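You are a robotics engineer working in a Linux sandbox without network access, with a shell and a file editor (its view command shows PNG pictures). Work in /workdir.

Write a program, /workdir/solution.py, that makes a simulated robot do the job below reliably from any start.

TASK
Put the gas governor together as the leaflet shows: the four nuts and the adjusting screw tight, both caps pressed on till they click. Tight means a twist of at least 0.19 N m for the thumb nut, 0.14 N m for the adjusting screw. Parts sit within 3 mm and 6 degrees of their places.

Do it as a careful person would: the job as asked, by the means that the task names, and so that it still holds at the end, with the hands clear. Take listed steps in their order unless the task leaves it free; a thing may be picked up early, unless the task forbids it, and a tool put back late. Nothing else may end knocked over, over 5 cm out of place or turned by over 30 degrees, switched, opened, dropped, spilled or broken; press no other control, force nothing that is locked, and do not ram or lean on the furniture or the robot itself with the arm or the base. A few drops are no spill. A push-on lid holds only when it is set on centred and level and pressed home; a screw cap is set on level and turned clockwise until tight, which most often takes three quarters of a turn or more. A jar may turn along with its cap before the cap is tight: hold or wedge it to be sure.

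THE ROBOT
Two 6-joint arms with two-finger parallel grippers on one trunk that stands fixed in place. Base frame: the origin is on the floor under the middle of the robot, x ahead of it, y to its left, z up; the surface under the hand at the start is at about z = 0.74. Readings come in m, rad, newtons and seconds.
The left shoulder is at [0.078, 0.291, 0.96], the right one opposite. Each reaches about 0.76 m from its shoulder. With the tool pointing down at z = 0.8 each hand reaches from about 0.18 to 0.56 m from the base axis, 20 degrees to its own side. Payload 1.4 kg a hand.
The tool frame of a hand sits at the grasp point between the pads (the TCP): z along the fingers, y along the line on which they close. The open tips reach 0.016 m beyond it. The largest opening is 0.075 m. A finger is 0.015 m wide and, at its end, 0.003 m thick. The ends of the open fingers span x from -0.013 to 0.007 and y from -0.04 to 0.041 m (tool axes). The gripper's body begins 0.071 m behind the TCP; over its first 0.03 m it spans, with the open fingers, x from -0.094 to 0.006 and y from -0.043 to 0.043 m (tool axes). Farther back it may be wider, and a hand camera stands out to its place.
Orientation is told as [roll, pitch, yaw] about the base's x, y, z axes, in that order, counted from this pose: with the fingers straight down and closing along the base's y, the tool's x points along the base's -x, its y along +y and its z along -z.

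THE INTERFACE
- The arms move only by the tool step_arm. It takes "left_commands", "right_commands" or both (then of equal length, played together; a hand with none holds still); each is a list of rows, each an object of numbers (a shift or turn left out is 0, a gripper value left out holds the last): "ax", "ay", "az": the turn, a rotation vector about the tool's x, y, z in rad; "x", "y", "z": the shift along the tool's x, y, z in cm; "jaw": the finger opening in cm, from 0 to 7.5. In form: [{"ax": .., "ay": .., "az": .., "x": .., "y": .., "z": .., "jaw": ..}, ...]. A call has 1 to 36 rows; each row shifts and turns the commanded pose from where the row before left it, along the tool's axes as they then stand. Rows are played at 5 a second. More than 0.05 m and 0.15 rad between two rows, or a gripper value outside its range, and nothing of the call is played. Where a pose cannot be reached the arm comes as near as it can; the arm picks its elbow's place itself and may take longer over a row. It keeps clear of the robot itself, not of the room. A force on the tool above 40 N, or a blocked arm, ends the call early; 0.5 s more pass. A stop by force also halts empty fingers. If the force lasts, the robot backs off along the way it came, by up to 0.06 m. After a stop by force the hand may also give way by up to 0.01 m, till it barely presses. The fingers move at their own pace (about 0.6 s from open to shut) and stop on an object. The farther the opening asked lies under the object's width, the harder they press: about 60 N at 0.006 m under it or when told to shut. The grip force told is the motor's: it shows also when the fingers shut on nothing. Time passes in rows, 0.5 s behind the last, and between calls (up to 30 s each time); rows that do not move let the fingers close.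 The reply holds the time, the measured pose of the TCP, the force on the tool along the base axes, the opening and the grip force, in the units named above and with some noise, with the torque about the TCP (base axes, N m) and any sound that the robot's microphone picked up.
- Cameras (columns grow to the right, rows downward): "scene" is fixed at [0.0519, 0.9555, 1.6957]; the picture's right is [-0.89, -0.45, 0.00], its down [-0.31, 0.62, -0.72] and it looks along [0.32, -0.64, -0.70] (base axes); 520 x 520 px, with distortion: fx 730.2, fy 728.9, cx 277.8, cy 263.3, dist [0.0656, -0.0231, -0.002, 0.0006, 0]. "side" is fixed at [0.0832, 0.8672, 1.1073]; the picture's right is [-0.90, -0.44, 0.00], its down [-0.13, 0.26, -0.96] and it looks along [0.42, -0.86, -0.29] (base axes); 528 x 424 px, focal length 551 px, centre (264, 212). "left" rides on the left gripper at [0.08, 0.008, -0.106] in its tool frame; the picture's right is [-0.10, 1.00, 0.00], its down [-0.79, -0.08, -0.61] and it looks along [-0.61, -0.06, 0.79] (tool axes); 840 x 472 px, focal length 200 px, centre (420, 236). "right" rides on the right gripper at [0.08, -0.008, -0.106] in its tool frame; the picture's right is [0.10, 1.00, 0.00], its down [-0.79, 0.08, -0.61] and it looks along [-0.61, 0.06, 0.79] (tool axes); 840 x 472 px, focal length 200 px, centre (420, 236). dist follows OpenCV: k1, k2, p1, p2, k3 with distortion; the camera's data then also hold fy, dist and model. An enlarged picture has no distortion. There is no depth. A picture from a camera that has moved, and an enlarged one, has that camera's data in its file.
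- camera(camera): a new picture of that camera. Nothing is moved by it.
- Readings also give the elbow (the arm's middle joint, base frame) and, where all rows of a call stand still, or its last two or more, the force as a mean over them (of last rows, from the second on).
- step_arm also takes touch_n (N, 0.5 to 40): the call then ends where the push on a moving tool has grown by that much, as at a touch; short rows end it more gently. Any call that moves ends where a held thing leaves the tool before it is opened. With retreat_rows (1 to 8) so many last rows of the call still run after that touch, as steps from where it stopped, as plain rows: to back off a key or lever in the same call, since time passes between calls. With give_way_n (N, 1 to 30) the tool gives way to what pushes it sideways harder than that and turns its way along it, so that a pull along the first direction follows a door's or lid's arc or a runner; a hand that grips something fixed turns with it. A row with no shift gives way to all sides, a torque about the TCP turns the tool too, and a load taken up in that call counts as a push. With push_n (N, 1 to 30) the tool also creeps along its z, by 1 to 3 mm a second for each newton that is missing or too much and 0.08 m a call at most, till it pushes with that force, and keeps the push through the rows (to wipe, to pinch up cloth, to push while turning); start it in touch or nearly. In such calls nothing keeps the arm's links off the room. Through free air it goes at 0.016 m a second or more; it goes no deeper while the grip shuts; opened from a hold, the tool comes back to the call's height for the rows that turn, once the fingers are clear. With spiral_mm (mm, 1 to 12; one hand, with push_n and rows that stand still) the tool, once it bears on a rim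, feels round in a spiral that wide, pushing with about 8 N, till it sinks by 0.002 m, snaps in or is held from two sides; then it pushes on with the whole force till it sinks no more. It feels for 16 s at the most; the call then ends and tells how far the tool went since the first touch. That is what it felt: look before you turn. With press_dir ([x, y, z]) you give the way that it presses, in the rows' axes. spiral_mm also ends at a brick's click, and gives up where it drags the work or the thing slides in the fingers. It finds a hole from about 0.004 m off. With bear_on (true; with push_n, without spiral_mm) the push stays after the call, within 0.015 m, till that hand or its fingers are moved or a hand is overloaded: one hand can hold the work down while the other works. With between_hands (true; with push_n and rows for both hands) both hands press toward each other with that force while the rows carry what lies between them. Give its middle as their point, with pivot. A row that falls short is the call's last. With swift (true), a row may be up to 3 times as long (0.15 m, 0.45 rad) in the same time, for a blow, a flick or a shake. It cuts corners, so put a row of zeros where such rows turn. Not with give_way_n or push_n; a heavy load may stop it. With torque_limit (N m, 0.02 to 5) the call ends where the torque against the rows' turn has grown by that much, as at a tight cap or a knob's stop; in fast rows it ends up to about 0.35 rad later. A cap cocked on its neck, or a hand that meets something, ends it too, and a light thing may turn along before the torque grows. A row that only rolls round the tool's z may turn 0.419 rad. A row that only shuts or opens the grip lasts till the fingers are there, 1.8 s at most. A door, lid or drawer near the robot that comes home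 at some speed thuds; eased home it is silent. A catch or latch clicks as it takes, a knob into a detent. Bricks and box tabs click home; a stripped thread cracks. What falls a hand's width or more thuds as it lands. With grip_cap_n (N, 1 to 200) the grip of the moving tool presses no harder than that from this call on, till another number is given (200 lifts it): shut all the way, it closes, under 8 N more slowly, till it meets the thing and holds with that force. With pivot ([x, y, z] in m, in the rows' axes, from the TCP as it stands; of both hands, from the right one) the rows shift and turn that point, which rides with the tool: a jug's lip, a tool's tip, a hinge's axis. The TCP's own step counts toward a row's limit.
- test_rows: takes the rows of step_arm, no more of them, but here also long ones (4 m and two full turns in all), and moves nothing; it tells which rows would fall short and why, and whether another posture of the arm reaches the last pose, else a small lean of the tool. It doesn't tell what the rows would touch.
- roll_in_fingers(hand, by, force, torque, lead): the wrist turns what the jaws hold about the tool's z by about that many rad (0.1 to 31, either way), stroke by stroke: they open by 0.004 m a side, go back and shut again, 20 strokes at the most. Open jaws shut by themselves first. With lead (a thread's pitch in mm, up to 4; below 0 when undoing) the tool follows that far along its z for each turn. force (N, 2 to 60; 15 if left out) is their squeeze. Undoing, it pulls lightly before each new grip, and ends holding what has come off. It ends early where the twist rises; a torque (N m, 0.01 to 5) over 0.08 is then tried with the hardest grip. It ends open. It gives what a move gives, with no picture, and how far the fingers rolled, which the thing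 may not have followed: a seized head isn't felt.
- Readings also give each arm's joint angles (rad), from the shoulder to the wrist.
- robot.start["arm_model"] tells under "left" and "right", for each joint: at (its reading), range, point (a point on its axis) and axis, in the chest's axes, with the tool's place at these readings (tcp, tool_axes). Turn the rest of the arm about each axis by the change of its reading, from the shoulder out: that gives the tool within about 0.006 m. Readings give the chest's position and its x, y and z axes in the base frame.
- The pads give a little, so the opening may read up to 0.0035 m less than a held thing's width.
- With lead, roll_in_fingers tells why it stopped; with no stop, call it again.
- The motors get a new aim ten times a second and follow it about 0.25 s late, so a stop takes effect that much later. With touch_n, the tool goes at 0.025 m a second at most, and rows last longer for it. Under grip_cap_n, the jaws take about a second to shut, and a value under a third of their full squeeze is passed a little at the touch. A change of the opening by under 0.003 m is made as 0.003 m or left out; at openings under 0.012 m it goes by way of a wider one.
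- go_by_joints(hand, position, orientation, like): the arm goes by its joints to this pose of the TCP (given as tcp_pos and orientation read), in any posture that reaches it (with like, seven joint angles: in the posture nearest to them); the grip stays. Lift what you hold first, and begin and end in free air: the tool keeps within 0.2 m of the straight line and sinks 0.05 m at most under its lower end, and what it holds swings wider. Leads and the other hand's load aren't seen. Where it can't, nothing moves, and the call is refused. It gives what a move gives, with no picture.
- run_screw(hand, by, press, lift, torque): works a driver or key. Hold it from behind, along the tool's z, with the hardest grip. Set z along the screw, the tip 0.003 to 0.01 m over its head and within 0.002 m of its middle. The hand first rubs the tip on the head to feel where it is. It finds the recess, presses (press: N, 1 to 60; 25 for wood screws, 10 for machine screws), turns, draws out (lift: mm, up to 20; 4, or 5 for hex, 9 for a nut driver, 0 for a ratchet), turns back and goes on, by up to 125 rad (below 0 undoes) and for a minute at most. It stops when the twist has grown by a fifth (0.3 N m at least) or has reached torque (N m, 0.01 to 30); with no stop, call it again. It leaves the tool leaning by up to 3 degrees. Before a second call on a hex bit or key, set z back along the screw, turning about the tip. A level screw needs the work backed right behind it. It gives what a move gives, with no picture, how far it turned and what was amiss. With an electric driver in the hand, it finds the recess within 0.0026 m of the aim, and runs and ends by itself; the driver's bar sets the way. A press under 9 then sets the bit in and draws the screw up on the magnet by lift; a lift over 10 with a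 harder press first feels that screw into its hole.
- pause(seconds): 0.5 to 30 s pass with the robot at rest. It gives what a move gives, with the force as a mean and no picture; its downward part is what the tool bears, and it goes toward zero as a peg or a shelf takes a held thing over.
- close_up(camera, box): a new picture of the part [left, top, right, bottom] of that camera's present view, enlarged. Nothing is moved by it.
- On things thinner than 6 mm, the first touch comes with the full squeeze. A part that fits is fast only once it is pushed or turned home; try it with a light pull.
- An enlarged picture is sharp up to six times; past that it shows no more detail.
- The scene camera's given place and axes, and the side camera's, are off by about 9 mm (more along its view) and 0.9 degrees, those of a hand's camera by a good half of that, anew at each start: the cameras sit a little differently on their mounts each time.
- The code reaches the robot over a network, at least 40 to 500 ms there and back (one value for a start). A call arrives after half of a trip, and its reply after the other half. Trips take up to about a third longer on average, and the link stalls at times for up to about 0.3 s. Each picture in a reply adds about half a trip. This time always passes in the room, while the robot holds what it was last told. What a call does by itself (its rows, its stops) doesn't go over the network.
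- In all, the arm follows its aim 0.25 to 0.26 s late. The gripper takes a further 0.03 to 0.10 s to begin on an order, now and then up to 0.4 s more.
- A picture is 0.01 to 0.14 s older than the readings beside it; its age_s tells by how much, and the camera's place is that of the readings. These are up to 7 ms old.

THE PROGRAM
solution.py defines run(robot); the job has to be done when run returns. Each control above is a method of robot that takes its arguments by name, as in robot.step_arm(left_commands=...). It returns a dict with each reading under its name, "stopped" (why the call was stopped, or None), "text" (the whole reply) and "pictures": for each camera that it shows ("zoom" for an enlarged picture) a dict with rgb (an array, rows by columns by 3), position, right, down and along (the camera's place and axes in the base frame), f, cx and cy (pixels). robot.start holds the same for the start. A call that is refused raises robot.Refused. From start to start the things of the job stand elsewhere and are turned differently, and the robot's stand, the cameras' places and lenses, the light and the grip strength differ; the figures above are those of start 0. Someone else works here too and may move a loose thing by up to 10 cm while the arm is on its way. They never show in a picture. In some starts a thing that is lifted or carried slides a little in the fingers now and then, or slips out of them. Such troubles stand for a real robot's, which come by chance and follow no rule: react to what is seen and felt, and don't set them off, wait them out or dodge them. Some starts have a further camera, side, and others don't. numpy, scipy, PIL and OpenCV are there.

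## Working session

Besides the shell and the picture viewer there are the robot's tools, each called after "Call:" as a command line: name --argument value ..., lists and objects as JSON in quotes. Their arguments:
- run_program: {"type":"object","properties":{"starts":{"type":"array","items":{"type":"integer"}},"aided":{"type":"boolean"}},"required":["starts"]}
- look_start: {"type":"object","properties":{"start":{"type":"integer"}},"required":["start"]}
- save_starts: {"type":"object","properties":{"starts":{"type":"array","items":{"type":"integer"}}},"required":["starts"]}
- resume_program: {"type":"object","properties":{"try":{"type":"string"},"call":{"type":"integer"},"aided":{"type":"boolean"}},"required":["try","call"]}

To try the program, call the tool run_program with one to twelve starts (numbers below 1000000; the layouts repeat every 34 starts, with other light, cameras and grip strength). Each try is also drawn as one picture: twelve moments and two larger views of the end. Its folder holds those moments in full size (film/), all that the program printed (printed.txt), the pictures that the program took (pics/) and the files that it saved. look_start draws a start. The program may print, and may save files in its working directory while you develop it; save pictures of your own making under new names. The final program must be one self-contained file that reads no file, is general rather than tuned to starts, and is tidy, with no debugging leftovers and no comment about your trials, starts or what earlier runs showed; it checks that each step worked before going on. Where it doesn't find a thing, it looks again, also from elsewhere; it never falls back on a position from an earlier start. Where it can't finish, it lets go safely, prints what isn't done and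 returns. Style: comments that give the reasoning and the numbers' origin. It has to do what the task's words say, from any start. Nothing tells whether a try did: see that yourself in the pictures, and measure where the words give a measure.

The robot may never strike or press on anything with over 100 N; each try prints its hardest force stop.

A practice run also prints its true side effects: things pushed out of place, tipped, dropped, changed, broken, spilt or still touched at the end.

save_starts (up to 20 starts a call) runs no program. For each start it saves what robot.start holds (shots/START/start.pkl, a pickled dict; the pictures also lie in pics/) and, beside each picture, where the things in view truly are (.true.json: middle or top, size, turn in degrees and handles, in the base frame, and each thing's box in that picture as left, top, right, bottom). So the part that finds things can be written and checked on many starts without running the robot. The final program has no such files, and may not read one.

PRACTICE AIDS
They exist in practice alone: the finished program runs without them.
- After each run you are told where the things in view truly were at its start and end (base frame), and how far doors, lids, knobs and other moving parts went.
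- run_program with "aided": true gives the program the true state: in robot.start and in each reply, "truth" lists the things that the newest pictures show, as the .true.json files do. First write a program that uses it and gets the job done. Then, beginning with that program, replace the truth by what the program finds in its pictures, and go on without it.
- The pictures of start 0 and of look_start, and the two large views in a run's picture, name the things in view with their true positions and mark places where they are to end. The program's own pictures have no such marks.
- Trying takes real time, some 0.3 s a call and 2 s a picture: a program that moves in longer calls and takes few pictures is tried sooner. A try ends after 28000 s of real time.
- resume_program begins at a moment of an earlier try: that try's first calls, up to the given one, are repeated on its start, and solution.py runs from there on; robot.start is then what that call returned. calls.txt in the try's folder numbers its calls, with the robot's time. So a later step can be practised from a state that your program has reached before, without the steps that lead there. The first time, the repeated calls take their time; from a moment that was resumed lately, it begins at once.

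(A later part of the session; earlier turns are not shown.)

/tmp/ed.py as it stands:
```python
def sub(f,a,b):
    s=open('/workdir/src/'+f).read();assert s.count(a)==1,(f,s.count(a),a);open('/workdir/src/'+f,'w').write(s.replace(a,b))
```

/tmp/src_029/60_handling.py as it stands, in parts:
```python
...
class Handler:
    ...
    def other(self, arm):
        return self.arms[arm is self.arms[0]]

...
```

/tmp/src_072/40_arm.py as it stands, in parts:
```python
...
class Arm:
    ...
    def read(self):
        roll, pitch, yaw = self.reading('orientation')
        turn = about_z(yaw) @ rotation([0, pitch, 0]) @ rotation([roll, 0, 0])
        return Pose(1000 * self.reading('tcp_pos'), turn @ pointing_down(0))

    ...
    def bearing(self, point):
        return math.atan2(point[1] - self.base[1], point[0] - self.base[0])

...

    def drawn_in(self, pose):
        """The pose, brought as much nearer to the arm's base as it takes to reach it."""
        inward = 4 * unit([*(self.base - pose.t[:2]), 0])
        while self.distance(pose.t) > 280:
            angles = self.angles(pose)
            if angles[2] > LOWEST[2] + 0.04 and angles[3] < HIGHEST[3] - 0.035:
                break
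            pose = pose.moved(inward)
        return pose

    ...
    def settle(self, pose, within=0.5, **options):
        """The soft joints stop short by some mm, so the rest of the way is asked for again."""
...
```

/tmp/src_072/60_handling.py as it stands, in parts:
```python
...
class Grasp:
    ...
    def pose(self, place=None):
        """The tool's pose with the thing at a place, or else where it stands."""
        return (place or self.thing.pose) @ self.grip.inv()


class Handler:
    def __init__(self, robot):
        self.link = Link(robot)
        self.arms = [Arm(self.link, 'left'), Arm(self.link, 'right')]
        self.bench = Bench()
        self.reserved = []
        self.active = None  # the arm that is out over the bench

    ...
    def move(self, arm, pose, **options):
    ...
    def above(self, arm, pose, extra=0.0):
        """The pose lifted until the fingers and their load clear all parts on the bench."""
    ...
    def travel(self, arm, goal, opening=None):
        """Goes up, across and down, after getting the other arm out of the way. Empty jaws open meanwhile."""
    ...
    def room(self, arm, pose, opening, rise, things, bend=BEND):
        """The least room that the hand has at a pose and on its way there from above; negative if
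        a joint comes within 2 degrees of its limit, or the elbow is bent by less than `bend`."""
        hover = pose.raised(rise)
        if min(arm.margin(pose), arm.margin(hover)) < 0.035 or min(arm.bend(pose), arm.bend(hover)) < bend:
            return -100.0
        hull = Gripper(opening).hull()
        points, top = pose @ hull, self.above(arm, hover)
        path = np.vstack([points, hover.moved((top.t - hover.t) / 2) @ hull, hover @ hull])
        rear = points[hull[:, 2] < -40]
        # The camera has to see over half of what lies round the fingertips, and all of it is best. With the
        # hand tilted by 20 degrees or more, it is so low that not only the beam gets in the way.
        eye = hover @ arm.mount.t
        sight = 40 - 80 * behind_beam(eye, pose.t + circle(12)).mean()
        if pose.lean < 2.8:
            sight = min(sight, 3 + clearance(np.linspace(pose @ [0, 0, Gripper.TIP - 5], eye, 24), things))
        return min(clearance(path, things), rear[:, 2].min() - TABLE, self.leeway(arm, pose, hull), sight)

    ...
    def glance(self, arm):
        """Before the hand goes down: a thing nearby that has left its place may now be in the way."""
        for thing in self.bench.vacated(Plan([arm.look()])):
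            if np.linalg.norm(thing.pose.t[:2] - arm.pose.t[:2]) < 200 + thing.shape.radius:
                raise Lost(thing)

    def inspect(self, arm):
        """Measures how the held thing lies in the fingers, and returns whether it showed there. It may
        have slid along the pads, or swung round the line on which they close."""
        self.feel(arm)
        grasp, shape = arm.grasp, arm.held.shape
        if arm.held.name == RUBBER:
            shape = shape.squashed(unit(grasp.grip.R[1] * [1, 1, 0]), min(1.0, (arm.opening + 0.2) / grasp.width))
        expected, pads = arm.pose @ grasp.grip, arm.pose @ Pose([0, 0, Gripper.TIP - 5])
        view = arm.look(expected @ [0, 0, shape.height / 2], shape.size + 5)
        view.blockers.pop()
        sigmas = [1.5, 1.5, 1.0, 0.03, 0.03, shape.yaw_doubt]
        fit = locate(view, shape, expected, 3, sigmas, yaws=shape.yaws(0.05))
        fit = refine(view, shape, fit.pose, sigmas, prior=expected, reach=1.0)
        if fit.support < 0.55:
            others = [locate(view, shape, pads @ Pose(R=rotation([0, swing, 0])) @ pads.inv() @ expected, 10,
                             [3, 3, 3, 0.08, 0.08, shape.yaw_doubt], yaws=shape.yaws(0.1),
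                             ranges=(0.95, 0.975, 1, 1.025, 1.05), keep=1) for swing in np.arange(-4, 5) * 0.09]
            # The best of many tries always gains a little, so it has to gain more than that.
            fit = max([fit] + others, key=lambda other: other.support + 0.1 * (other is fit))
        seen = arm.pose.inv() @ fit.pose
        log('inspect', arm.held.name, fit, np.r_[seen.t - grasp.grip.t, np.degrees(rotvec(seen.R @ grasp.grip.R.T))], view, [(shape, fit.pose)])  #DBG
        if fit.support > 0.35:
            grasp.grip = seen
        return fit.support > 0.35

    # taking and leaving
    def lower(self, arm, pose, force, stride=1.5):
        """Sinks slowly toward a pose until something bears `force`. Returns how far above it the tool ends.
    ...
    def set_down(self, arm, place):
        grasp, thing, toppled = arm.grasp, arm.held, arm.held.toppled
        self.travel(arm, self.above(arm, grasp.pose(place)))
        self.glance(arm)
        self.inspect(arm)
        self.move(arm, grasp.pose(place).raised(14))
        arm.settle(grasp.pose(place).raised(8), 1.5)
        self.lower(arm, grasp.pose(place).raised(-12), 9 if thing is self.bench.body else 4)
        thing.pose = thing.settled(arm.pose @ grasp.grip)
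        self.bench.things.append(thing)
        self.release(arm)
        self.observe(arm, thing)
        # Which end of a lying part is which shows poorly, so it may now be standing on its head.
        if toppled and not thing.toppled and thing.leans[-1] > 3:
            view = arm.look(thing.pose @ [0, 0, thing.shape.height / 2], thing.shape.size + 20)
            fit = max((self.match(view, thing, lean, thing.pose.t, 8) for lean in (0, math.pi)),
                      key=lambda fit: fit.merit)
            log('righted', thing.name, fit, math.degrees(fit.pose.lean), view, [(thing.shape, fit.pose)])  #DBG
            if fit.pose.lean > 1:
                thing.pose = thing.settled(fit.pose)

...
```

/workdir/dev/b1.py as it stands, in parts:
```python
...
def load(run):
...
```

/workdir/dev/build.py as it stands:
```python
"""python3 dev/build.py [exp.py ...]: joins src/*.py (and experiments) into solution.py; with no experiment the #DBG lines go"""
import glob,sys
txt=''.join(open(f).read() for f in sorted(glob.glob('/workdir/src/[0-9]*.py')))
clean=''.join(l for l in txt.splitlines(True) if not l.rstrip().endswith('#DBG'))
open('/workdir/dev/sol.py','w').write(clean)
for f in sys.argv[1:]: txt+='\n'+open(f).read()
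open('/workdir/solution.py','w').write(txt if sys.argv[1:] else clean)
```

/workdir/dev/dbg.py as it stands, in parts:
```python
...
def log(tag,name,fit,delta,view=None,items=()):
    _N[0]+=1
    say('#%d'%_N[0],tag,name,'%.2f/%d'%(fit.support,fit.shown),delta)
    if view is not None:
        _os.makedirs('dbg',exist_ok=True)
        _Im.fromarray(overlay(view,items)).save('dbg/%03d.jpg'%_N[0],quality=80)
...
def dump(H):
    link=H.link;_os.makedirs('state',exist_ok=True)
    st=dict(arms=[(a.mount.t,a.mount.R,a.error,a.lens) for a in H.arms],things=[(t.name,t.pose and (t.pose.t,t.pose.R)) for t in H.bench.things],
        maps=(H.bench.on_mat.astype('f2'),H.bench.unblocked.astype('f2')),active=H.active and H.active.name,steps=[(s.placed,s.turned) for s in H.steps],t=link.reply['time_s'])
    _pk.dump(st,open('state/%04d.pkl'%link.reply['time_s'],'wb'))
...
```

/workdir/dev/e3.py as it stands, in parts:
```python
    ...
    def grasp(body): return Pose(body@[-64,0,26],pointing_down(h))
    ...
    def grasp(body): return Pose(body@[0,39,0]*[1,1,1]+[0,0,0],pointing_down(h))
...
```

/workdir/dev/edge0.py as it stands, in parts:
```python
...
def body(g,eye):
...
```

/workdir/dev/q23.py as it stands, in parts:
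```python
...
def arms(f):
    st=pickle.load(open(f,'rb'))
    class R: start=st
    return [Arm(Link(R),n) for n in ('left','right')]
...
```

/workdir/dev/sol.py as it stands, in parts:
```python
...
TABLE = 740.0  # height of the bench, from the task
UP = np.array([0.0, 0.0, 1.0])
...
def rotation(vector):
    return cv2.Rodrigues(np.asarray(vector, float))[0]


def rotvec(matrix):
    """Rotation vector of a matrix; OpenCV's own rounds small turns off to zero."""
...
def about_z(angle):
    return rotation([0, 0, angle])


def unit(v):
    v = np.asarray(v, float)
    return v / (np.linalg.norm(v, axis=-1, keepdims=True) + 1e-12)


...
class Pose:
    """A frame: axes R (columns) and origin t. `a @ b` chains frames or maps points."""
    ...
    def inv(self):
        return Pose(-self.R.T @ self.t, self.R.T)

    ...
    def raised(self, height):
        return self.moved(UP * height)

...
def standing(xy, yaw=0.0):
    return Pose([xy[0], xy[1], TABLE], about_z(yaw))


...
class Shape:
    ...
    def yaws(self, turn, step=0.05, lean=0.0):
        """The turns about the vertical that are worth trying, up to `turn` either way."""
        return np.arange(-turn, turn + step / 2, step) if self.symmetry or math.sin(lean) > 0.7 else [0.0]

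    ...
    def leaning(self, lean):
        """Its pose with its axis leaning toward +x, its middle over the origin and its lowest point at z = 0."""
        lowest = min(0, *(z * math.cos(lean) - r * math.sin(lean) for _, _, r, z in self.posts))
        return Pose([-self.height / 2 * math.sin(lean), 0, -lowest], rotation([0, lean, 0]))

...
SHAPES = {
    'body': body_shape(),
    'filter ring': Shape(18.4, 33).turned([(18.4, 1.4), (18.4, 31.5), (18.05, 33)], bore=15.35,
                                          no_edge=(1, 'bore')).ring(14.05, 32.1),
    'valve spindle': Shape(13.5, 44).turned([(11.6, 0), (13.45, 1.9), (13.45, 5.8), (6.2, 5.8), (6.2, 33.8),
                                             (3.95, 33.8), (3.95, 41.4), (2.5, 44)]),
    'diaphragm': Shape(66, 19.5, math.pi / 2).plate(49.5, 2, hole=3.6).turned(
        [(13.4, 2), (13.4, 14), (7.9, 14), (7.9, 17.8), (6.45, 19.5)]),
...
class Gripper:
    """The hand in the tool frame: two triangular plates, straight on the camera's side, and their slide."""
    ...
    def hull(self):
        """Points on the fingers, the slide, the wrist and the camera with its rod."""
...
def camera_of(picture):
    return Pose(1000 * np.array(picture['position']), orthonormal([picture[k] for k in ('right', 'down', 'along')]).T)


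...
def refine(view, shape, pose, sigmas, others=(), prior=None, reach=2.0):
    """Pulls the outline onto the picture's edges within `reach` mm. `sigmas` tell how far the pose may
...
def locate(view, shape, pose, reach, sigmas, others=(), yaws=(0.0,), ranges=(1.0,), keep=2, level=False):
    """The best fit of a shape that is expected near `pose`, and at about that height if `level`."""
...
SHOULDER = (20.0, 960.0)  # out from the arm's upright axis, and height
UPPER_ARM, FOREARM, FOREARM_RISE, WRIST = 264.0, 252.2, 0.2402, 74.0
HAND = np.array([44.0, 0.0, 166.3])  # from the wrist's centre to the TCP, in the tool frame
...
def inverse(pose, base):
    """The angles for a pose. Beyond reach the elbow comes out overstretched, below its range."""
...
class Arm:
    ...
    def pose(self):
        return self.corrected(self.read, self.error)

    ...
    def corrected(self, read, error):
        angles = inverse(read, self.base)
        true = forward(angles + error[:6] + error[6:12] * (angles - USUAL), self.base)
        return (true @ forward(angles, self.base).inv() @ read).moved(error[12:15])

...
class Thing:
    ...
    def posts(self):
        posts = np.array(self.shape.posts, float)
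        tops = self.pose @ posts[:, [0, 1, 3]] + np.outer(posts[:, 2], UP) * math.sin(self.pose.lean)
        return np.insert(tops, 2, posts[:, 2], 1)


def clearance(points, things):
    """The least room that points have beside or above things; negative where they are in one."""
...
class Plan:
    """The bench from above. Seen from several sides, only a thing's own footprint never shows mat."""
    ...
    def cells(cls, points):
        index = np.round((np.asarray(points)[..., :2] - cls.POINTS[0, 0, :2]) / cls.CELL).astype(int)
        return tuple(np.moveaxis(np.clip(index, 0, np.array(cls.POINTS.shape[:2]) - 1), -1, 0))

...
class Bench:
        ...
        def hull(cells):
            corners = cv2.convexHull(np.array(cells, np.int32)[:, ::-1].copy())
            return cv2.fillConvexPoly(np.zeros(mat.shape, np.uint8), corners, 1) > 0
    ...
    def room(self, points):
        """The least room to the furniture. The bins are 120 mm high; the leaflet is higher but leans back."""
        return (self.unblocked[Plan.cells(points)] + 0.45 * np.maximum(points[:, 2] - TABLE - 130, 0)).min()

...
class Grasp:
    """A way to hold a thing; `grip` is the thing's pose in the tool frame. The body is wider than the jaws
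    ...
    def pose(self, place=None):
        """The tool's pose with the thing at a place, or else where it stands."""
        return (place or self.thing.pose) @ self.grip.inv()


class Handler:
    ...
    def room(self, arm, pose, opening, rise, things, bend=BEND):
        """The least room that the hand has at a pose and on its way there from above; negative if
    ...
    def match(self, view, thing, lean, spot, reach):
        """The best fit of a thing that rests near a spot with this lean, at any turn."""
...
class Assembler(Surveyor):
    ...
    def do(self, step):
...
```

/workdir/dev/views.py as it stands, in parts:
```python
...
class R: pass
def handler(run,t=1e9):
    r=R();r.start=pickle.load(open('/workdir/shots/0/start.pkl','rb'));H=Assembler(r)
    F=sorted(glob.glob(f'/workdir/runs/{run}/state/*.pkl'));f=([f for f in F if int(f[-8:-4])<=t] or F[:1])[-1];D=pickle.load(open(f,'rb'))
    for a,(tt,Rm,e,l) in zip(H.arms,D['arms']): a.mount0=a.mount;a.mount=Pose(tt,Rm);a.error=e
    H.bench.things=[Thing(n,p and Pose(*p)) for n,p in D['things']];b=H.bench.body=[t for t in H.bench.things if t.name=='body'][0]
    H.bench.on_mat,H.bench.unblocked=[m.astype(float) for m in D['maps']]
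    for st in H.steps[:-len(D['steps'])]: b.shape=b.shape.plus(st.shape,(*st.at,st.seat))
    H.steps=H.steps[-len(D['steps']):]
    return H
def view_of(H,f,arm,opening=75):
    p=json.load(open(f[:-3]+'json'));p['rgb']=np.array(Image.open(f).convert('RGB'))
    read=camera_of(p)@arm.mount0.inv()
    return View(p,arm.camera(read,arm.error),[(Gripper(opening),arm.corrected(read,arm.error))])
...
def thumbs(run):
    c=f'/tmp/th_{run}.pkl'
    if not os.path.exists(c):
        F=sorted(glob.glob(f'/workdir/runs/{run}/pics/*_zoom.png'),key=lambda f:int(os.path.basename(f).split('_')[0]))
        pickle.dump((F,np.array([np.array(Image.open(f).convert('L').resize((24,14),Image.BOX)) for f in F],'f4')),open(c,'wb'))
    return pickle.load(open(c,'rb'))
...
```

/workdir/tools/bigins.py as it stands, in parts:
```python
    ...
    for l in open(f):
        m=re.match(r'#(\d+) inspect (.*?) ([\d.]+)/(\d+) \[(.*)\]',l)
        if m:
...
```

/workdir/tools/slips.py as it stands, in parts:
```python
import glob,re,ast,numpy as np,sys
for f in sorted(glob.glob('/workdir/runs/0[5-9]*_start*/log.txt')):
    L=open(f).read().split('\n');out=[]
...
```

```bash
cd /workdir && python3 dev/build.py >/dev/null && cd dev && cat > q30.py <<'E'
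from views import *
for run,t,f,side in (('074_start192',990,'750_zoom.png',0),('070_start173',899,'540_zoom.png',1)):
    H=handler(run,t);arm=H.arms[side]
    import os
    F=sorted(glob.glob(f'/workdir/runs/{run}/pics/*.png'),key=lambda f:int(os.path.basename(f).split('_')[0]))
    n=int(f.split('_')[0]);print([os.path.basename(x) for x in F if abs(int(os.path.basename(x).split('_')[0])-n)<4])
    g=[x for x in F if abs(int(os.path.basename(x).split('_')[0])-n)<2 and 'zoom' in x][-1]
    p=json.load(open(g[:-3]+'json'));read=camera_of(p)@arm.mount0.inv();pose=arm.corrected(read,arm.error)
    print(run,'tcp',pose.t,'z',pose.R[:,2],'x',pose.R[:,0],'angles',inverse(read,arm.base),'body',H.bench.body.pose.t,H.bench.body.shape.height)
    a=inverse(pose,arm.base);bearing,shoulder,elbow,pitch,yaw,roll=a
    wc=pose.t-pose.R@HAND;hang=shoulder+elbow+pitch-math.pi
    out=np.array([math.cos(bearing),math.sin(bearing),0])
    w=wc+WRIST*math.sin(hang)*out+WRIST*math.cos(hang)*UP
    e=np.r_[arm.base,0]+(SHOULDER[0]+UPPER_ARM*math.sin(shoulder))*out+UP*(SHOULDER[1]+UPPER_ARM*math.cos(shoulder))
    print(' wrist centre',wc,'wrist pitch',w,'elbow',e)
    print(' room',H.bench.room(np.array([wc,w])),[ (H.bench.unblocked[Plan.cells(q)]) for q in (wc,w)], clearance(pose@Gripper(40).hull(),[H.bench.body]))
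E
python3 q30.py
```

```text
['748_right.png', '752_zoom.png']Traceback (most recent call last):
  File "/workdir/dev/q30.py", line 7, in <module>
    g=[x for x in F if abs(int(os.path.basename(x).split('_')[0])-n)<2 and 'zoom' in x][-1]
      ~~~~~~~~~~~~~~~~~~~~~~~~~~~~~~~~~~~~~~~~~~~~~~~~~~~~~~~~~~~~~~~~~~~~~~~~~~~~~~~~~^^^^
IndexError: list index out of range
```

```bash
cd /workdir/dev && cat > q30.py <<'E'
from views import *
def pic(run,n):
    im=Image.open(f'/workdir/runs/{run}/dbg/%03d.jpg'%n);F,T=thumbs(run)
    return F[abs(T-np.array(im.convert('L').resize((24,14),Image.BOX),'f4')).mean((1,2)).argmin()]
if __name__=='__main__':
  for run,t,n,side in (('074_start192',990,129,0),('070_start173',899,69,1)):
    H=handler(run,t);arm=H.arms[side];g=pic(run,n)
    p=json.load(open(g[:-3]+'json'));read=camera_of(p)@arm.mount0.inv();pose=arm.corrected(read,arm.error)
    print(run,'tcp',pose.t,'z',pose.R[:,2],'x',pose.R[:,0],'angles',inverse(read,arm.base),'body',H.bench.body.pose.t,H.bench.body.shape.height)
    pose=pose.raised(770-pose.t[2])
    a=inverse(pose,arm.base);bearing,shoulder,elbow,pitch,yaw,roll=a
    wc=pose.t-pose.R@HAND;hang=shoulder+elbow+pitch-math.pi
    out=np.array([math.cos(bearing),math.sin(bearing),0])
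    w=wc+WRIST*math.sin(hang)*out+WRIST*math.cos(hang)*UP
    e=np.r_[arm.base,0]+(SHOULDER[0]+UPPER_ARM*math.sin(shoulder))*out+UP*(SHOULDER[1]+UPPER_ARM*math.cos(shoulder))
    print(' wrist centre',wc,'wrist pitch',w,'elbow',e,'angles',a)
    print(' room',H.bench.room(np.array([wc,w])),[ (H.bench.unblocked[Plan.cells(q)]) for q in (wc,w)], clearance(pose@Gripper(40).hull(),[H.bench.body]))
E
python3 q30.py; ls ../runs/074_start192/pics/*scene* ../runs/070_start173/pics/*scene*.png | tr '\n' ' '
```

```text
074_start192 tcp [393.70 431.38 793.19] z [-0.22 -0.47 -0.86] x [-0.36 -0.77  0.52] angles [ 0.57  1.10  1.13  1.38 -0.29  0.53] body [359.88 292.96 737.72] 133
 wrist centre [445.92 543.60 889.47] wrist pitch [474.28 561.50 955.43] elbow [ 281.95  440.10 1064.42] angles [ 0.56  1.16  1.09  1.35 -0.29  0.50]
 room 60.760705343439966 [np.float64(52.0), np.float64(28.0)] 40.0
070_start173 tcp [226.86 -78.21 914.50] z [-0.13 -0.47 -0.87] x [-0.20 -0.85  0.49] angles [ 1.04  0.63  1.46  1.52 -0.10  0.22] body [319.48 164.90 739.27] 133
 wrist centre [257.76  37.48 893.50] wrist pitch [275.62  67.96 958.52] elbow [ 176.95 -100.43 1118.25] angles [ 1.04  0.93  1.57  1.14 -0.12  0.26]
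 room 367.32275200756703 [np.float64(356.75), np.float64(342.0)] 40.0
../runs/070_start173/pics/000_scene.png ../runs/070_start173/pics/011_scene.png ../runs/070_start173/pics/1274_scene.png ../runs/070_start173/pics/1462_scene.png ../runs/070_start173/pics/381_scene.png ../runs/070_start173/pics/506_scene.png ../runs/070_start173/pics/739_scene.png ../runs/070_start173/pics/998_scene.png ../runs/074_start192/pics/000_scene.json ../runs/074_start192/pics/000_scene.png ../runs/074_start192/pics/011_scene.json ../runs/074_start192/pics/011_scene.png ../runs/074_start192/pics/1147_scene.json ../runs/074_start192/pics/1147_scene.png ../runs/074_start192/pics/1290_scene.json ../runs/074_start192/pics/1290_scene.png ../runs/074_start192/pics/1463_scene.json ../runs/074_start192/pics/1463_scene.png ../runs/074_start192/pics/1762_scene.json ../runs/074_start192/pics/1762_scene.png ../runs/074_start192/pics/376_scene.json ../runs/074_start192/pics/376_scene.png ../runs/074_start192/pics/704_scene.json ../runs/074_start192/pics/704_scene.png ../runs/074_start192/pics/967_scene.json ../runs/074_start192/pics/967_scene.png 
```

```bash
cd /workdir/dev && cat > q31.py <<'E'
"""re-runs logged inspects of round parts, storing all candidate fits"""
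from views import *
from q30 import pic
import sys
def cases():
    for f in sorted(glob.glob('/workdir/runs/0[5-9]*_start*/log.txt')):
        run=f.split('/')[-2];side=0;w=20;t=0
        if not glob.glob(f'/workdir/runs/{run}/state/*.pkl') or not os.path.isdir(f'/workdir/runs/{run}/pics'): continue
        for l in open(f):
            m=re.match(r't(\d+) ([lr]) shut .* w([\d.]+)',l)
            if m: t,side,w=int(m[1]),m[2]=='r',float(m[3])
            m=re.match(r'#(\d+) inspect (.*?) ([\d.]+)/(\d+) \[(.*)\]',l)
            if m and m[2] not in ('body','cover','diaphragm'):
                v=np.array(m[5].split(),float)
                big=np.linalg.norm(v[:3])>3 or np.linalg.norm(v[3:5])>5
                if big or float(m[3])<.45: yield run,int(m[1]),m[2],float(m[3]),v,t,int(side),w
C=list(cases());print(len(C),flush=True);out=[]
k=int(sys.argv[1])
for run,n,name,sup,v,t,side,w in C[k::2]:
    try:
        H=handler(run,t);arm=H.arms[side];g=pic(run,n)
    except Exception as e: print(run,'skip',repr(e)[:50]);continue
    view=view_of(H,g,arm,w);pose=view.blockers[0][1];tilt=-math.asin(pose.R[2,0]);shape=SHAPES[name]
    best=None
    for lean in Thing(name).leans:
      for tl in ([tilt] if not lean else {round(tilt,2),.8,-.54}):
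        for head in (0,math.pi) if 0.5<lean<2.5 else (0,):
            th=Thing(name,standing([0,0])@shape.leaning(lean) if lean else standing([0,0]))
            gr=Grasp(arm,th,(th.pose.azimuth if th.lying else 0)+head,tl)
            expected=pose@gr.grip;sigmas=[1.5,1.5,1.0,.03,.03,shape.yaw_doubt]
            fit=locate(view,shape,expected,3,sigmas,yaws=shape.yaws(.05));fit=refine(view,shape,fit.pose,sigmas,prior=expected,reach=1.0)
            s=fit.support+.12*(lean==0 and tilt>-.1)
            if best is None or s>best[0]: best=s,fit,expected,lean
    _,fit,expected,lean=best;pads=pose@Pose([0,0,Gripper.TIP-5])
    others=[locate(view,shape,pads@Pose(R=rotation([0,swing,0]))@pads.inv()@expected,10,[3,3,3,.08,.08,shape.yaw_doubt],yaws=shape.yaws(.1),ranges=(.95,.975,1,1.025,1.05),keep=1) for swing in np.arange(-4,5)*.09]
    rec=[(o.support,o.shown,(lambda s:np.r_[s.t,s.lean,rotvec(s.R)[1]])(pads.inv()@o.pose@expected.inv()@pads)) for o in [fit]+others]
    out.append((run,n,name,sup,v,tilt,lean,rec))
pickle.dump(out,open(f'/tmp/ins{k}.pkl','wb'))
E
(timeout 560 python3 q31.py 0 > /tmp/i0.txt 2>&1 & timeout 560 python3 q31.py 1 > /tmp/i1.txt 2>&1; wait); tail -5 /tmp/i0.txt /tmp/i1.txt
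```

```text
tail: option used in invalid context -- 5
```

```bash
cd /workdir/dev && cat /tmp/i0.txt /tmp/i1.txt | tail -n 12; cat > q32.py <<'E'
import pickle,numpy as np
np.set_printoptions(precision=1,suppress=True,linewidth=170,floatmode='fixed')
O=sorted(pickle.load(open('/tmp/ins0.pkl','rb'))+pickle.load(open('/tmp/ins1.pkl','rb')),key=lambda o:o[:2])
print(len(O))
for run,n,name,sup,v,tilt,lean,rec in O:
    old=max(range(len(rec)),key=lambda i:rec[i][0]+.1*(i==0)) if rec[0][0]<.55 else 0
    def merit(i):
        s=rec[i][2];return rec[i][0]-.02*np.linalg.norm([s[0],s[1],min(s[2],0)])-.5*s[3]
    new=max(range(len(rec)),key=lambda i:merit(i)+.1*(i==0)) if rec[0][0]<.55 else 0
    if old or new: print(run,n,name[:8],'tilt%d lean%d'%(np.degrees(tilt),np.degrees(lean)),'first %.2f'%rec[0][0],'| old %.2f'%rec[old][0],rec[old][2][:3],'%d°'%np.degrees(rec[old][2][4]),'| new', ('%.2f m%.2f'%(rec[new][0],merit(new)),np.round(rec[new][2][:3]).tolist(),'%d°'%np.degrees(rec[new][2][4])) if new else 'first','| log',np.round(v).astype(int))
E
python3 q32.py
```

```text
67
67
67
055_start85 123 spring tilt22 lean0 first 0.34 | old 0.53 [ 2.2 -0.1  7.8] 4° | new ('0.53 m0.44', [2.0, -0.0, 8.0], '4°') | log [ 2 -1 10  1 -1  0]
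062_start152 86 spring tilt47 lean0 first 0.46 | old 0.64 [ 0.7  0.2 -1.8] 3° | new ('0.64 m0.57', [1.0, 0.0, -2.0], '3°') | log [ 2  0 -3  0  2  0]
063_start20 80 spring tilt29 lean0 first 0.46 | old 0.60 [-8.4  0.1  3.0] 21° | new first | log [ 0  0 -5  0 21  0]
063_start22 51 valve sp tilt29 lean0 first 0.14 | old 0.82 [-9.1  0.0  0.6] 2° | new ('0.82 m0.62', [-9.0, 0.0, 1.0], '2°') | log [-4  1  0  1  2  0]
063_start30 197 thumb nu tilt0 lean0 first 0.54 | old 0.54 [1.2 0.3 2.7] 1° | new ('0.64 m0.61', [-0.0, 0.0, 5.0], '0°') | log [-1 -1  7 -2  0  0]
067_start186 44 filter r tilt22 lean0 first 0.41 | old 0.74 [0.7 0.1 5.6] -1° | new ('0.74 m0.71', [1.0, 0.0, 6.0], '-1°') | log [ 2  0  7  0 -2  0]
067_start186 86 spring tilt47 lean0 first 0.43 | old 0.58 [-3.4  0.1  2.1] 4° | new ('0.58 m0.47', [-3.0, 0.0, 2.0], '4°') | log [-1  0  0  0  5  0]
069_start190 78 spring tilt29 lean0 first 0.49 | old 0.81 [-12.3  -0.2  -0.6] 19° | new first | log [  1   1 -16   1  20  -1]
070_start175 61 spring tilt0 lean0 first 0.26 | old 0.37 [-5.1  8.8  9.3] -20° | new first | log [1 0 2 1 0 0]
070_start176 120 filter r tilt0 lean90 first 0.38 | old 0.38 [ 2.6 -0.9  1.1] -1° | new ('0.48 m0.45', [-1.0, -0.0, 11.0], '1°') | log [  2  -5 -10   0   5  -1]
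070_start176 172 spring tilt0 lean0 first 0.29 | old 0.47 [-0.6  1.0 -8.6] -5° | new first | log [  1   1 -13   0  20   0]
070_start176 173 spring tilt20 lean0 first 0.27 | old 0.45 [ -0.3   0.2 -10.5] -15° | new first | log [0 0 0 0 0 0]
070_start178 129 spring tilt59 lean90 first 0.54 | old 0.76 [-5.9 -0.1 -2.2] -12° | new first | log [-11   0   4   0 -24   0]
071_start201 268 test poi tilt36 lean0 first 0.31 | old 0.72 [-3.7  0.0 -2.2] 0° | new ('0.72 m0.63', [-4.0, 0.0, -2.0], '0°') | log [-4  0 -2  0  0  0]
073_start213 87 spring tilt42 lean0 first 0.44 | old 0.56 [ 1.3  0.1 -3.8] 2° | new first | log [ 0 -1 -1  0  0  0]
074_start184 146 spring tilt0 lean90 first 0.54 | old 0.67 [ 3.7 -0.0 -5.4] 4° | new first | log [ 4  0 -6  0  5  0]
074_start186 69 thumb nu tilt22 lean0 first 0.26 | old 0.43 [-3.3  1.4  1.8] 20° | new first | log [-1  1 -1  1 -1  1]
074_start186 207 thumb nu tilt0 lean0 first 0.20 | old 0.63 [ 0.5 -0.9  9.5] 0° | new ('0.63 m0.60', [0.0, -1.0, 10.0], '0°') | log [ 0  0 10 -1 -3  0]
074_start187 178 thumb nu tilt45 lean0 first 0.40 | old 0.51 [12.0  8.5 -0.9] 13° | new first | log [-1  0  0 -1 -1  2]
074_start190 159 spring tilt29 lean0 first 0.44 | old 0.58 [-12.0  -0.4   0.1] 20° | new first | log [ -2   0 -11   1  19  -1]
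074_start190 160 spring tilt48 lean0 first 0.40 | old 0.54 [-2.4 -0.5 -1.0] -20° | new first | log [-4  2 -9  0 16  0]
074_start190 161 spring tilt64 lean0 first 0.38 | old 0.60 [-5.7 -0.5  4.2] 12° | new first | log [-11  -1  -3  -1 -23   2]
074_start198 269 spring tilt0 lean0 first 0.18 | old 0.32 [2.6 1.0 8.8] -20° | new first | log [ 2  2 -1  1 21 -2]
074_start198 270 spring tilt0 lean0 first 0.21 | old 0.35 [10.3  4.6 -3.7] -21° | new first | log [ 1  2  0  0 21 -2]
```

```bash
cd /workdir && exec 2>&1; python3 - <<'E'
exec(open('/tmp/ed.py').read())
sub('60_handling.py','''        """Measures how the held thing lies in the fingers, and returns whether it showed there. It may
        have slid along the pads, or swung round the line on which they close."""
''','''        """Measures how the held thing lies in the fingers. It may have slid along the pads, or swung round
        the line on which they close."""
''')
sub('60_handling.py','''        sigmas = [1.5, 1.5, 1.0, 0.03, 0.03, shape.yaw_doubt]
        fit = locate(view, shape, expected, 3,''','''
        def likelihood(fit):
            """Swung far enough, a rim lies edge on and fits any straight edge behind it. So each move costs
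            support, 0.1 for 5 mm or 0.2 rad, except for sliding outward, which is what held things do."""
            slide = pads.inv() @ fit.pose @ expected.inv() @ pads
            return fit.support - np.linalg.norm(np.minimum(slide.t, [50, 50, 0])) / 50 - slide.lean / 2
        sigmas = [1.5, 1.5, 1.0, 0.03, 0.03, shape.yaw_doubt]
        fit = locate(view, shape, expected, 3,''')
sub('60_handling.py','''key=lambda other: other.support + 0.1 * (other is fit))''','''key=lambda other: likelihood(other) + 0.05 * (other is fit))''')
sub('60_handling.py','''        if fit.support > 0.35:
            grasp.grip = seen
        return fit.support > 0.35
''','''        if likelihood(fit) > 0.32:
            grasp.grip = seen
''')
sub('60_handling.py','''        return (place or self.thing.pose) @ self.grip.inv()
''','''        return (place or self.thing.pose) @ self.grip.inv()

    def landing(self, place):
        """The tool's pose to set the thing down. One that has swung in the fingers is rather left leaning
        than levelled by a tilt that takes the hand's back into the bench."""
        hull = Gripper(self.width).hull()
        while (self.pose(place) @ hull[hull[:, 2] < -40])[:, 2].min() < TABLE + 2 and self.pose(place).lean < 3:
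            place = Pose(place.t, rotation(0.02 * unit(np.cross(UP, self.pose(place).R[:, 2]))) @ place.R)
        return self.pose(place)
''')
sub('60_handling.py','''        self.travel(arm, self.above(arm, grasp.pose(place)))
        self.glance(arm)
        self.inspect(arm)
        self.move(arm, grasp.pose(place).raised(14))
        arm.settle(grasp.pose(place).raised(8), 1.5)
        self.lower(arm, grasp.pose(place).raised(-12), 9 if thing is self.bench.body else 4)
''','''        self.travel(arm, self.above(arm, grasp.landing(place)))
        self.glance(arm)
        self.inspect(arm)
        landing = grasp.landing(place)
        self.move(arm, landing.raised(14))
        arm.settle(landing.raised(8), 1.5)
        self.lower(arm, landing.raised(-12), 9 if thing is self.bench.body else 4)
''')
sub('60_handling.py','''        hull = Gripper(opening).hull()
        points, top = pose @ hull, self.above(arm, hover)
''','''        hull = Gripper(opening).hull()
        if pose.R[2, 0] > 0.1:
            hull = np.vstack([hull, pose.inv() @ arm.wrist(pose)])  # leaning back brings it down among the things
        points, top = pose @ hull, self.above(arm, hover)
''')
sub('40_arm.py','''    def drawn_in(self, pose):''','''    def wrist(self, pose):
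        """Points under the wrist's motor, which lies along the arm's bearing and is 60 mm thick."""
        centre = pose @ -HAND
        under = np.mgrid[-50:76:25, -25:26:25, -32:-31].reshape(3, -1).T
        return Pose(centre, about_z(self.bearing(centre))) @ under

    def drawn_in(self, pose):''')
E
python3 dev/build.py >/dev/null; cd dev; cat > q33.py <<'E'
from q30 import *
for run,t,n,side,xy in (('074_start192',990,129,0,None),('070_start173',899,69,1,[277,-14])):
    H=handler(run,t);arm=H.arms[side];g=pic(run,n)
    H.bench.on_mat,H.bench.unblocked=[cv2.resize(m.astype('f4'),Plan.POINTS.shape[1::-1]) if m.shape!=Plan.POINTS.shape[:2] else m for m in (H.bench.on_mat,H.bench.unblocked)]
    p=json.load(open(g[:-3]+'json'));read=camera_of(p)@arm.mount0.inv();pose=arm.corrected(read,arm.error)
    pose=pose.raised(760-pose.t[2])
    if xy: pose.t[:2]=xy
    print(run,H.room(arm,pose,30,20,[H.bench.body]),H.bench.body.shape.posts[-3:])
H=handler('074_start190',1620);arm=H.arms[0]
for tilt in (.5,.84,-.5):
  for sw in (0,.2,.35,-.2):
    g=Grasp(arm,Thing('spring',standing([470,250])),0,tilt);pads=Pose([0,0,11]);g.grip=pads@Pose(R=rotation([0,sw,0]))@pads.inv()@g.grip
    L=g.landing(standing([470,250]));print(tilt,sw,round(math.pi-g.pose(standing([470,250])).lean,2),round(math.pi-L.lean,2),(L@Gripper(24).hull())[:,2].min().round(1))
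E
python3 q33.py
```

```text
074_start192 -16.5 [(64.0, 0.0, 7.5, 43.3), (64.0, 0.0, 7.5, 59), (64.0, 0.0, 6, 61)]
070_start173 -6.27336205625852 [(64.0, 0.0, 7.5, 43.3), (64.0, 0.0, 7.5, 59), (64.0, 0.0, 6, 61)]
0.5 0 0.5 0.5 762.0
0.5 0.2 0.7 0.7 761.6
0.5 0.35 0.85 0.85 761.5
0.5 -0.2 0.3 0.3 762.7
0.84 0 0.84 0.84 762.0
0.84 0.2 1.04 1.0 744.5
0.84 0.35 1.19 1.01 742.4
0.84 -0.2 0.64 0.64 762.2
-0.5 0 0.5 0.5 761.8
-0.5 0.2 0.3 0.3 762.6
-0.5 0.35 0.15 0.15 763.3
-0.5 -0.2 0.7 0.7 755.4
```

```bash
cd /workdir && grep -n -A14 "DROP valve spindle part aim \[ 358" runs/074_start198/log.txt | cut -c1-420; grep -n -A8 "DROP valve spindle part aim \[349" runs/074_start184/log.txt | cut -c1-420;  grep -n -A8 "DROP spring body aim \[256" runs/074_start188/log.txt | cut -c1-420; grep -n -A5 "DROP test point cap furn" runs/074_start182/log.txt | cut -c1-300
```

```text
180:DROP valve spindle part aim [ 358 -417] true ([367, -403, 762], 0, 'gap 70') 1180.7
181-#94 examine valve spindle 0.00/165 [ 366.28 -404.67  740.52    0.87    0.00    0.00]
182-  face [671.96 226.48] 168 0.8 95
183-#95 examine valve spindle 0.00/160 [658.52 232.86 739.10   0.19   0.00   0.00]
184-#96 examine valve spindle 0.13/175 [574.77 531.00 739.28   0.24   0.00   0.13]
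185-#97 examine valve spindle 0.10/177 [582.56 553.86 737.37   0.35   0.00   0.10]
186-#98 examine valve spindle 0.18/176 [543.93 580.09 738.76   0.33   0.00   0.18]
187-#99 examine valve spindle 0.32/171 [466.02 637.41 751.36 104.85   0.20   0.32]
188-#100 examine valve spindle 0.21/149 [642.75 668.73 755.37 105.09   0.13   0.21]
189-#101 examine valve spindle 0.16/176 [461.51 691.70 739.61   0.25   0.00   0.16]
190-#102 examine valve spindle 0.27/182 [662.85 746.82 754.74 104.98   0.13   0.27]
191-surveyed 1297.7 [('body', [325.0, -247.0]), ('diaphragm', [432.0, 219.0]), ('cover', [507.0, -404.0]), ('thumb nut', [666.0, -369.0]), ('thumb nut', [597.0, -269.0]), ('thumb nut', [541.0, -123.0]), ('thumb nut', [333.0, -27.0]), ('adjusting screw', [588.0, -69.0]), ('dust cap', [389.0, -395.0]), ('test point cap', [655.0, 228.0]), ('spring button', [320.0, -95.0]), ('filter ring', [425.0, -155.0]), ('spring', [3
192-#103 observe body 0.85/499 [-0.34 -0.26 -0.16 -0.02]
193-#104 sight valve spindle 0.07/174 [-0.18  0.07 43.98 12.00  0.40]
194-#105 observe body 0.85/498 [-0.28  1.51  0.17  0.06]
139:DROP valve spindle part aim [349 -48] true ([355, -58, 763], 5, 'gap 441') 720.3
140-#78 examine valve spindle 0.32/176 [357.10 -57.45 742.47   0.59   0.19   0.32]
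141-#79 examine valve spindle 0.13/176 [545.76 646.37 740.62   0.27   0.00   0.13]
142-#80 examine valve spindle 0.29/156 [503.74 724.93 755.19 104.99   0.25   0.29]
143-surveyed 788.8 [('diaphragm', [421.0, -57.0]), ('spring button', [535.0, -19.0]), ('cover', [577.0, -168.0]), ('thumb nut', [718.0, -313.0]), ('thumb nut', [446.0, 38.0]), ('thumb nut', [663.0, -57.0]), ('thumb nut', [444.0, -295.0]), ('adjusting screw', [381.0, -250.0]), ('dust cap', [557.0, -336.0]), ('test point cap', [365.0, 13.0]), ('body', [396.0, 460.0]), ('filter ring', [380.0, 322.0]), ('spring', [439.0,
144-#81 observe body 0.81/482 [-1.37 -0.54 -0.48 -0.13]
145-#82 sight valve spindle 0.08/163 [-0.28 -0.00 12.06 12.00  1.08]
146-#83 observe body 0.81/512 [-0.39  1.20  0.23  0.09]
147-#84 sight valve spindle 0.08/174 [ 0.04  0.41 43.96 12.00  0.10]
214:DROP spring body aim [256  -8] true ([259, -2, 759], 0, 'gap -3') 1130.5
215-surveyed 1182.6 [('diaphragm', [534.0, 432.0]), ('spring button', [510.0, 298.0]), ('cover', [316.0, 351.0]), ('thumb nut', [419.0, -39.0]), ('thumb nut', [550.0, -29.0]), ('thumb nut', [614.0, 116.0]), ('adjusting screw', [398.0, -129.0]), ('dust cap', [511.0, -208.0]), ('test point cap', [374.0, 471.0]), ('thumb nut', [260.0, -80.0]), ('body', [313.0, 52.0]), ('valve spindle', [320.0, -124.0]), ('filter ring', 
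216-  over 180 [ 481.32 -453.01 1028.95] [ 250.00 -430.00 1028.70] [-62.08 -72.21 -53.73]
217-#113 observe body 0.84/528 [-0.46  1.36 -0.39  0.02]
218-#114 sight spring 0.07/136 [-0.30  0.21 60.01 60.00  0.57]
219-#115 observe body 0.86/516 [-0.16 -0.27  0.03  0.10]
220-#116 sight spring 0.06/135 [-0.10 -0.09 65.73 60.00  0.37]
221-#117 observe body 0.86/497 [-0.68 -2.00  0.44 -0.04]
222-#118 sight spring 0.06/135 [ 0.32 -0.03 66.07 60.00  1.53]
333:DROP test point cap furn aim [319 506] true ([305, 545, 747], 89, 'gap 494') 1526.2
334-#161 examine test point cap 0.00/46 [343.37 -56.67 739.90   0.03   0.00   0.00]
335-#162 examine test point cap 0.00/41 [346.83  42.07 739.98   0.02   0.00   0.00]
336-#163 examine test point cap 0.00/39 [343.64 102.08 739.92   0.06   0.00   0.00]
337-  no view of [160.06 112.88]
338-  no view of [147.00 212.86]
```

```bash
cd /workdir && python3 dev/build.py dev/dbg.py dev/main.py && cp -r src /tmp/src_075 && cat dev/main.py && grep -h "body is not where\|body has moved" runs/0[5-9]*_start*/log.txt | head
```

```text
def run(robot):
    t0=_time.time();H=Assembler(robot)
    try: H.assemble();say('DONE',H.link.reply['time_s'],'real',round(_time.time()-t0))
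    except Exception as e:
        say('FAILED',repr(e),H.link.reply['time_s'],'real',round(_time.time()-t0));say(_tb.format_exc()[-900:])
    H.leave()
```

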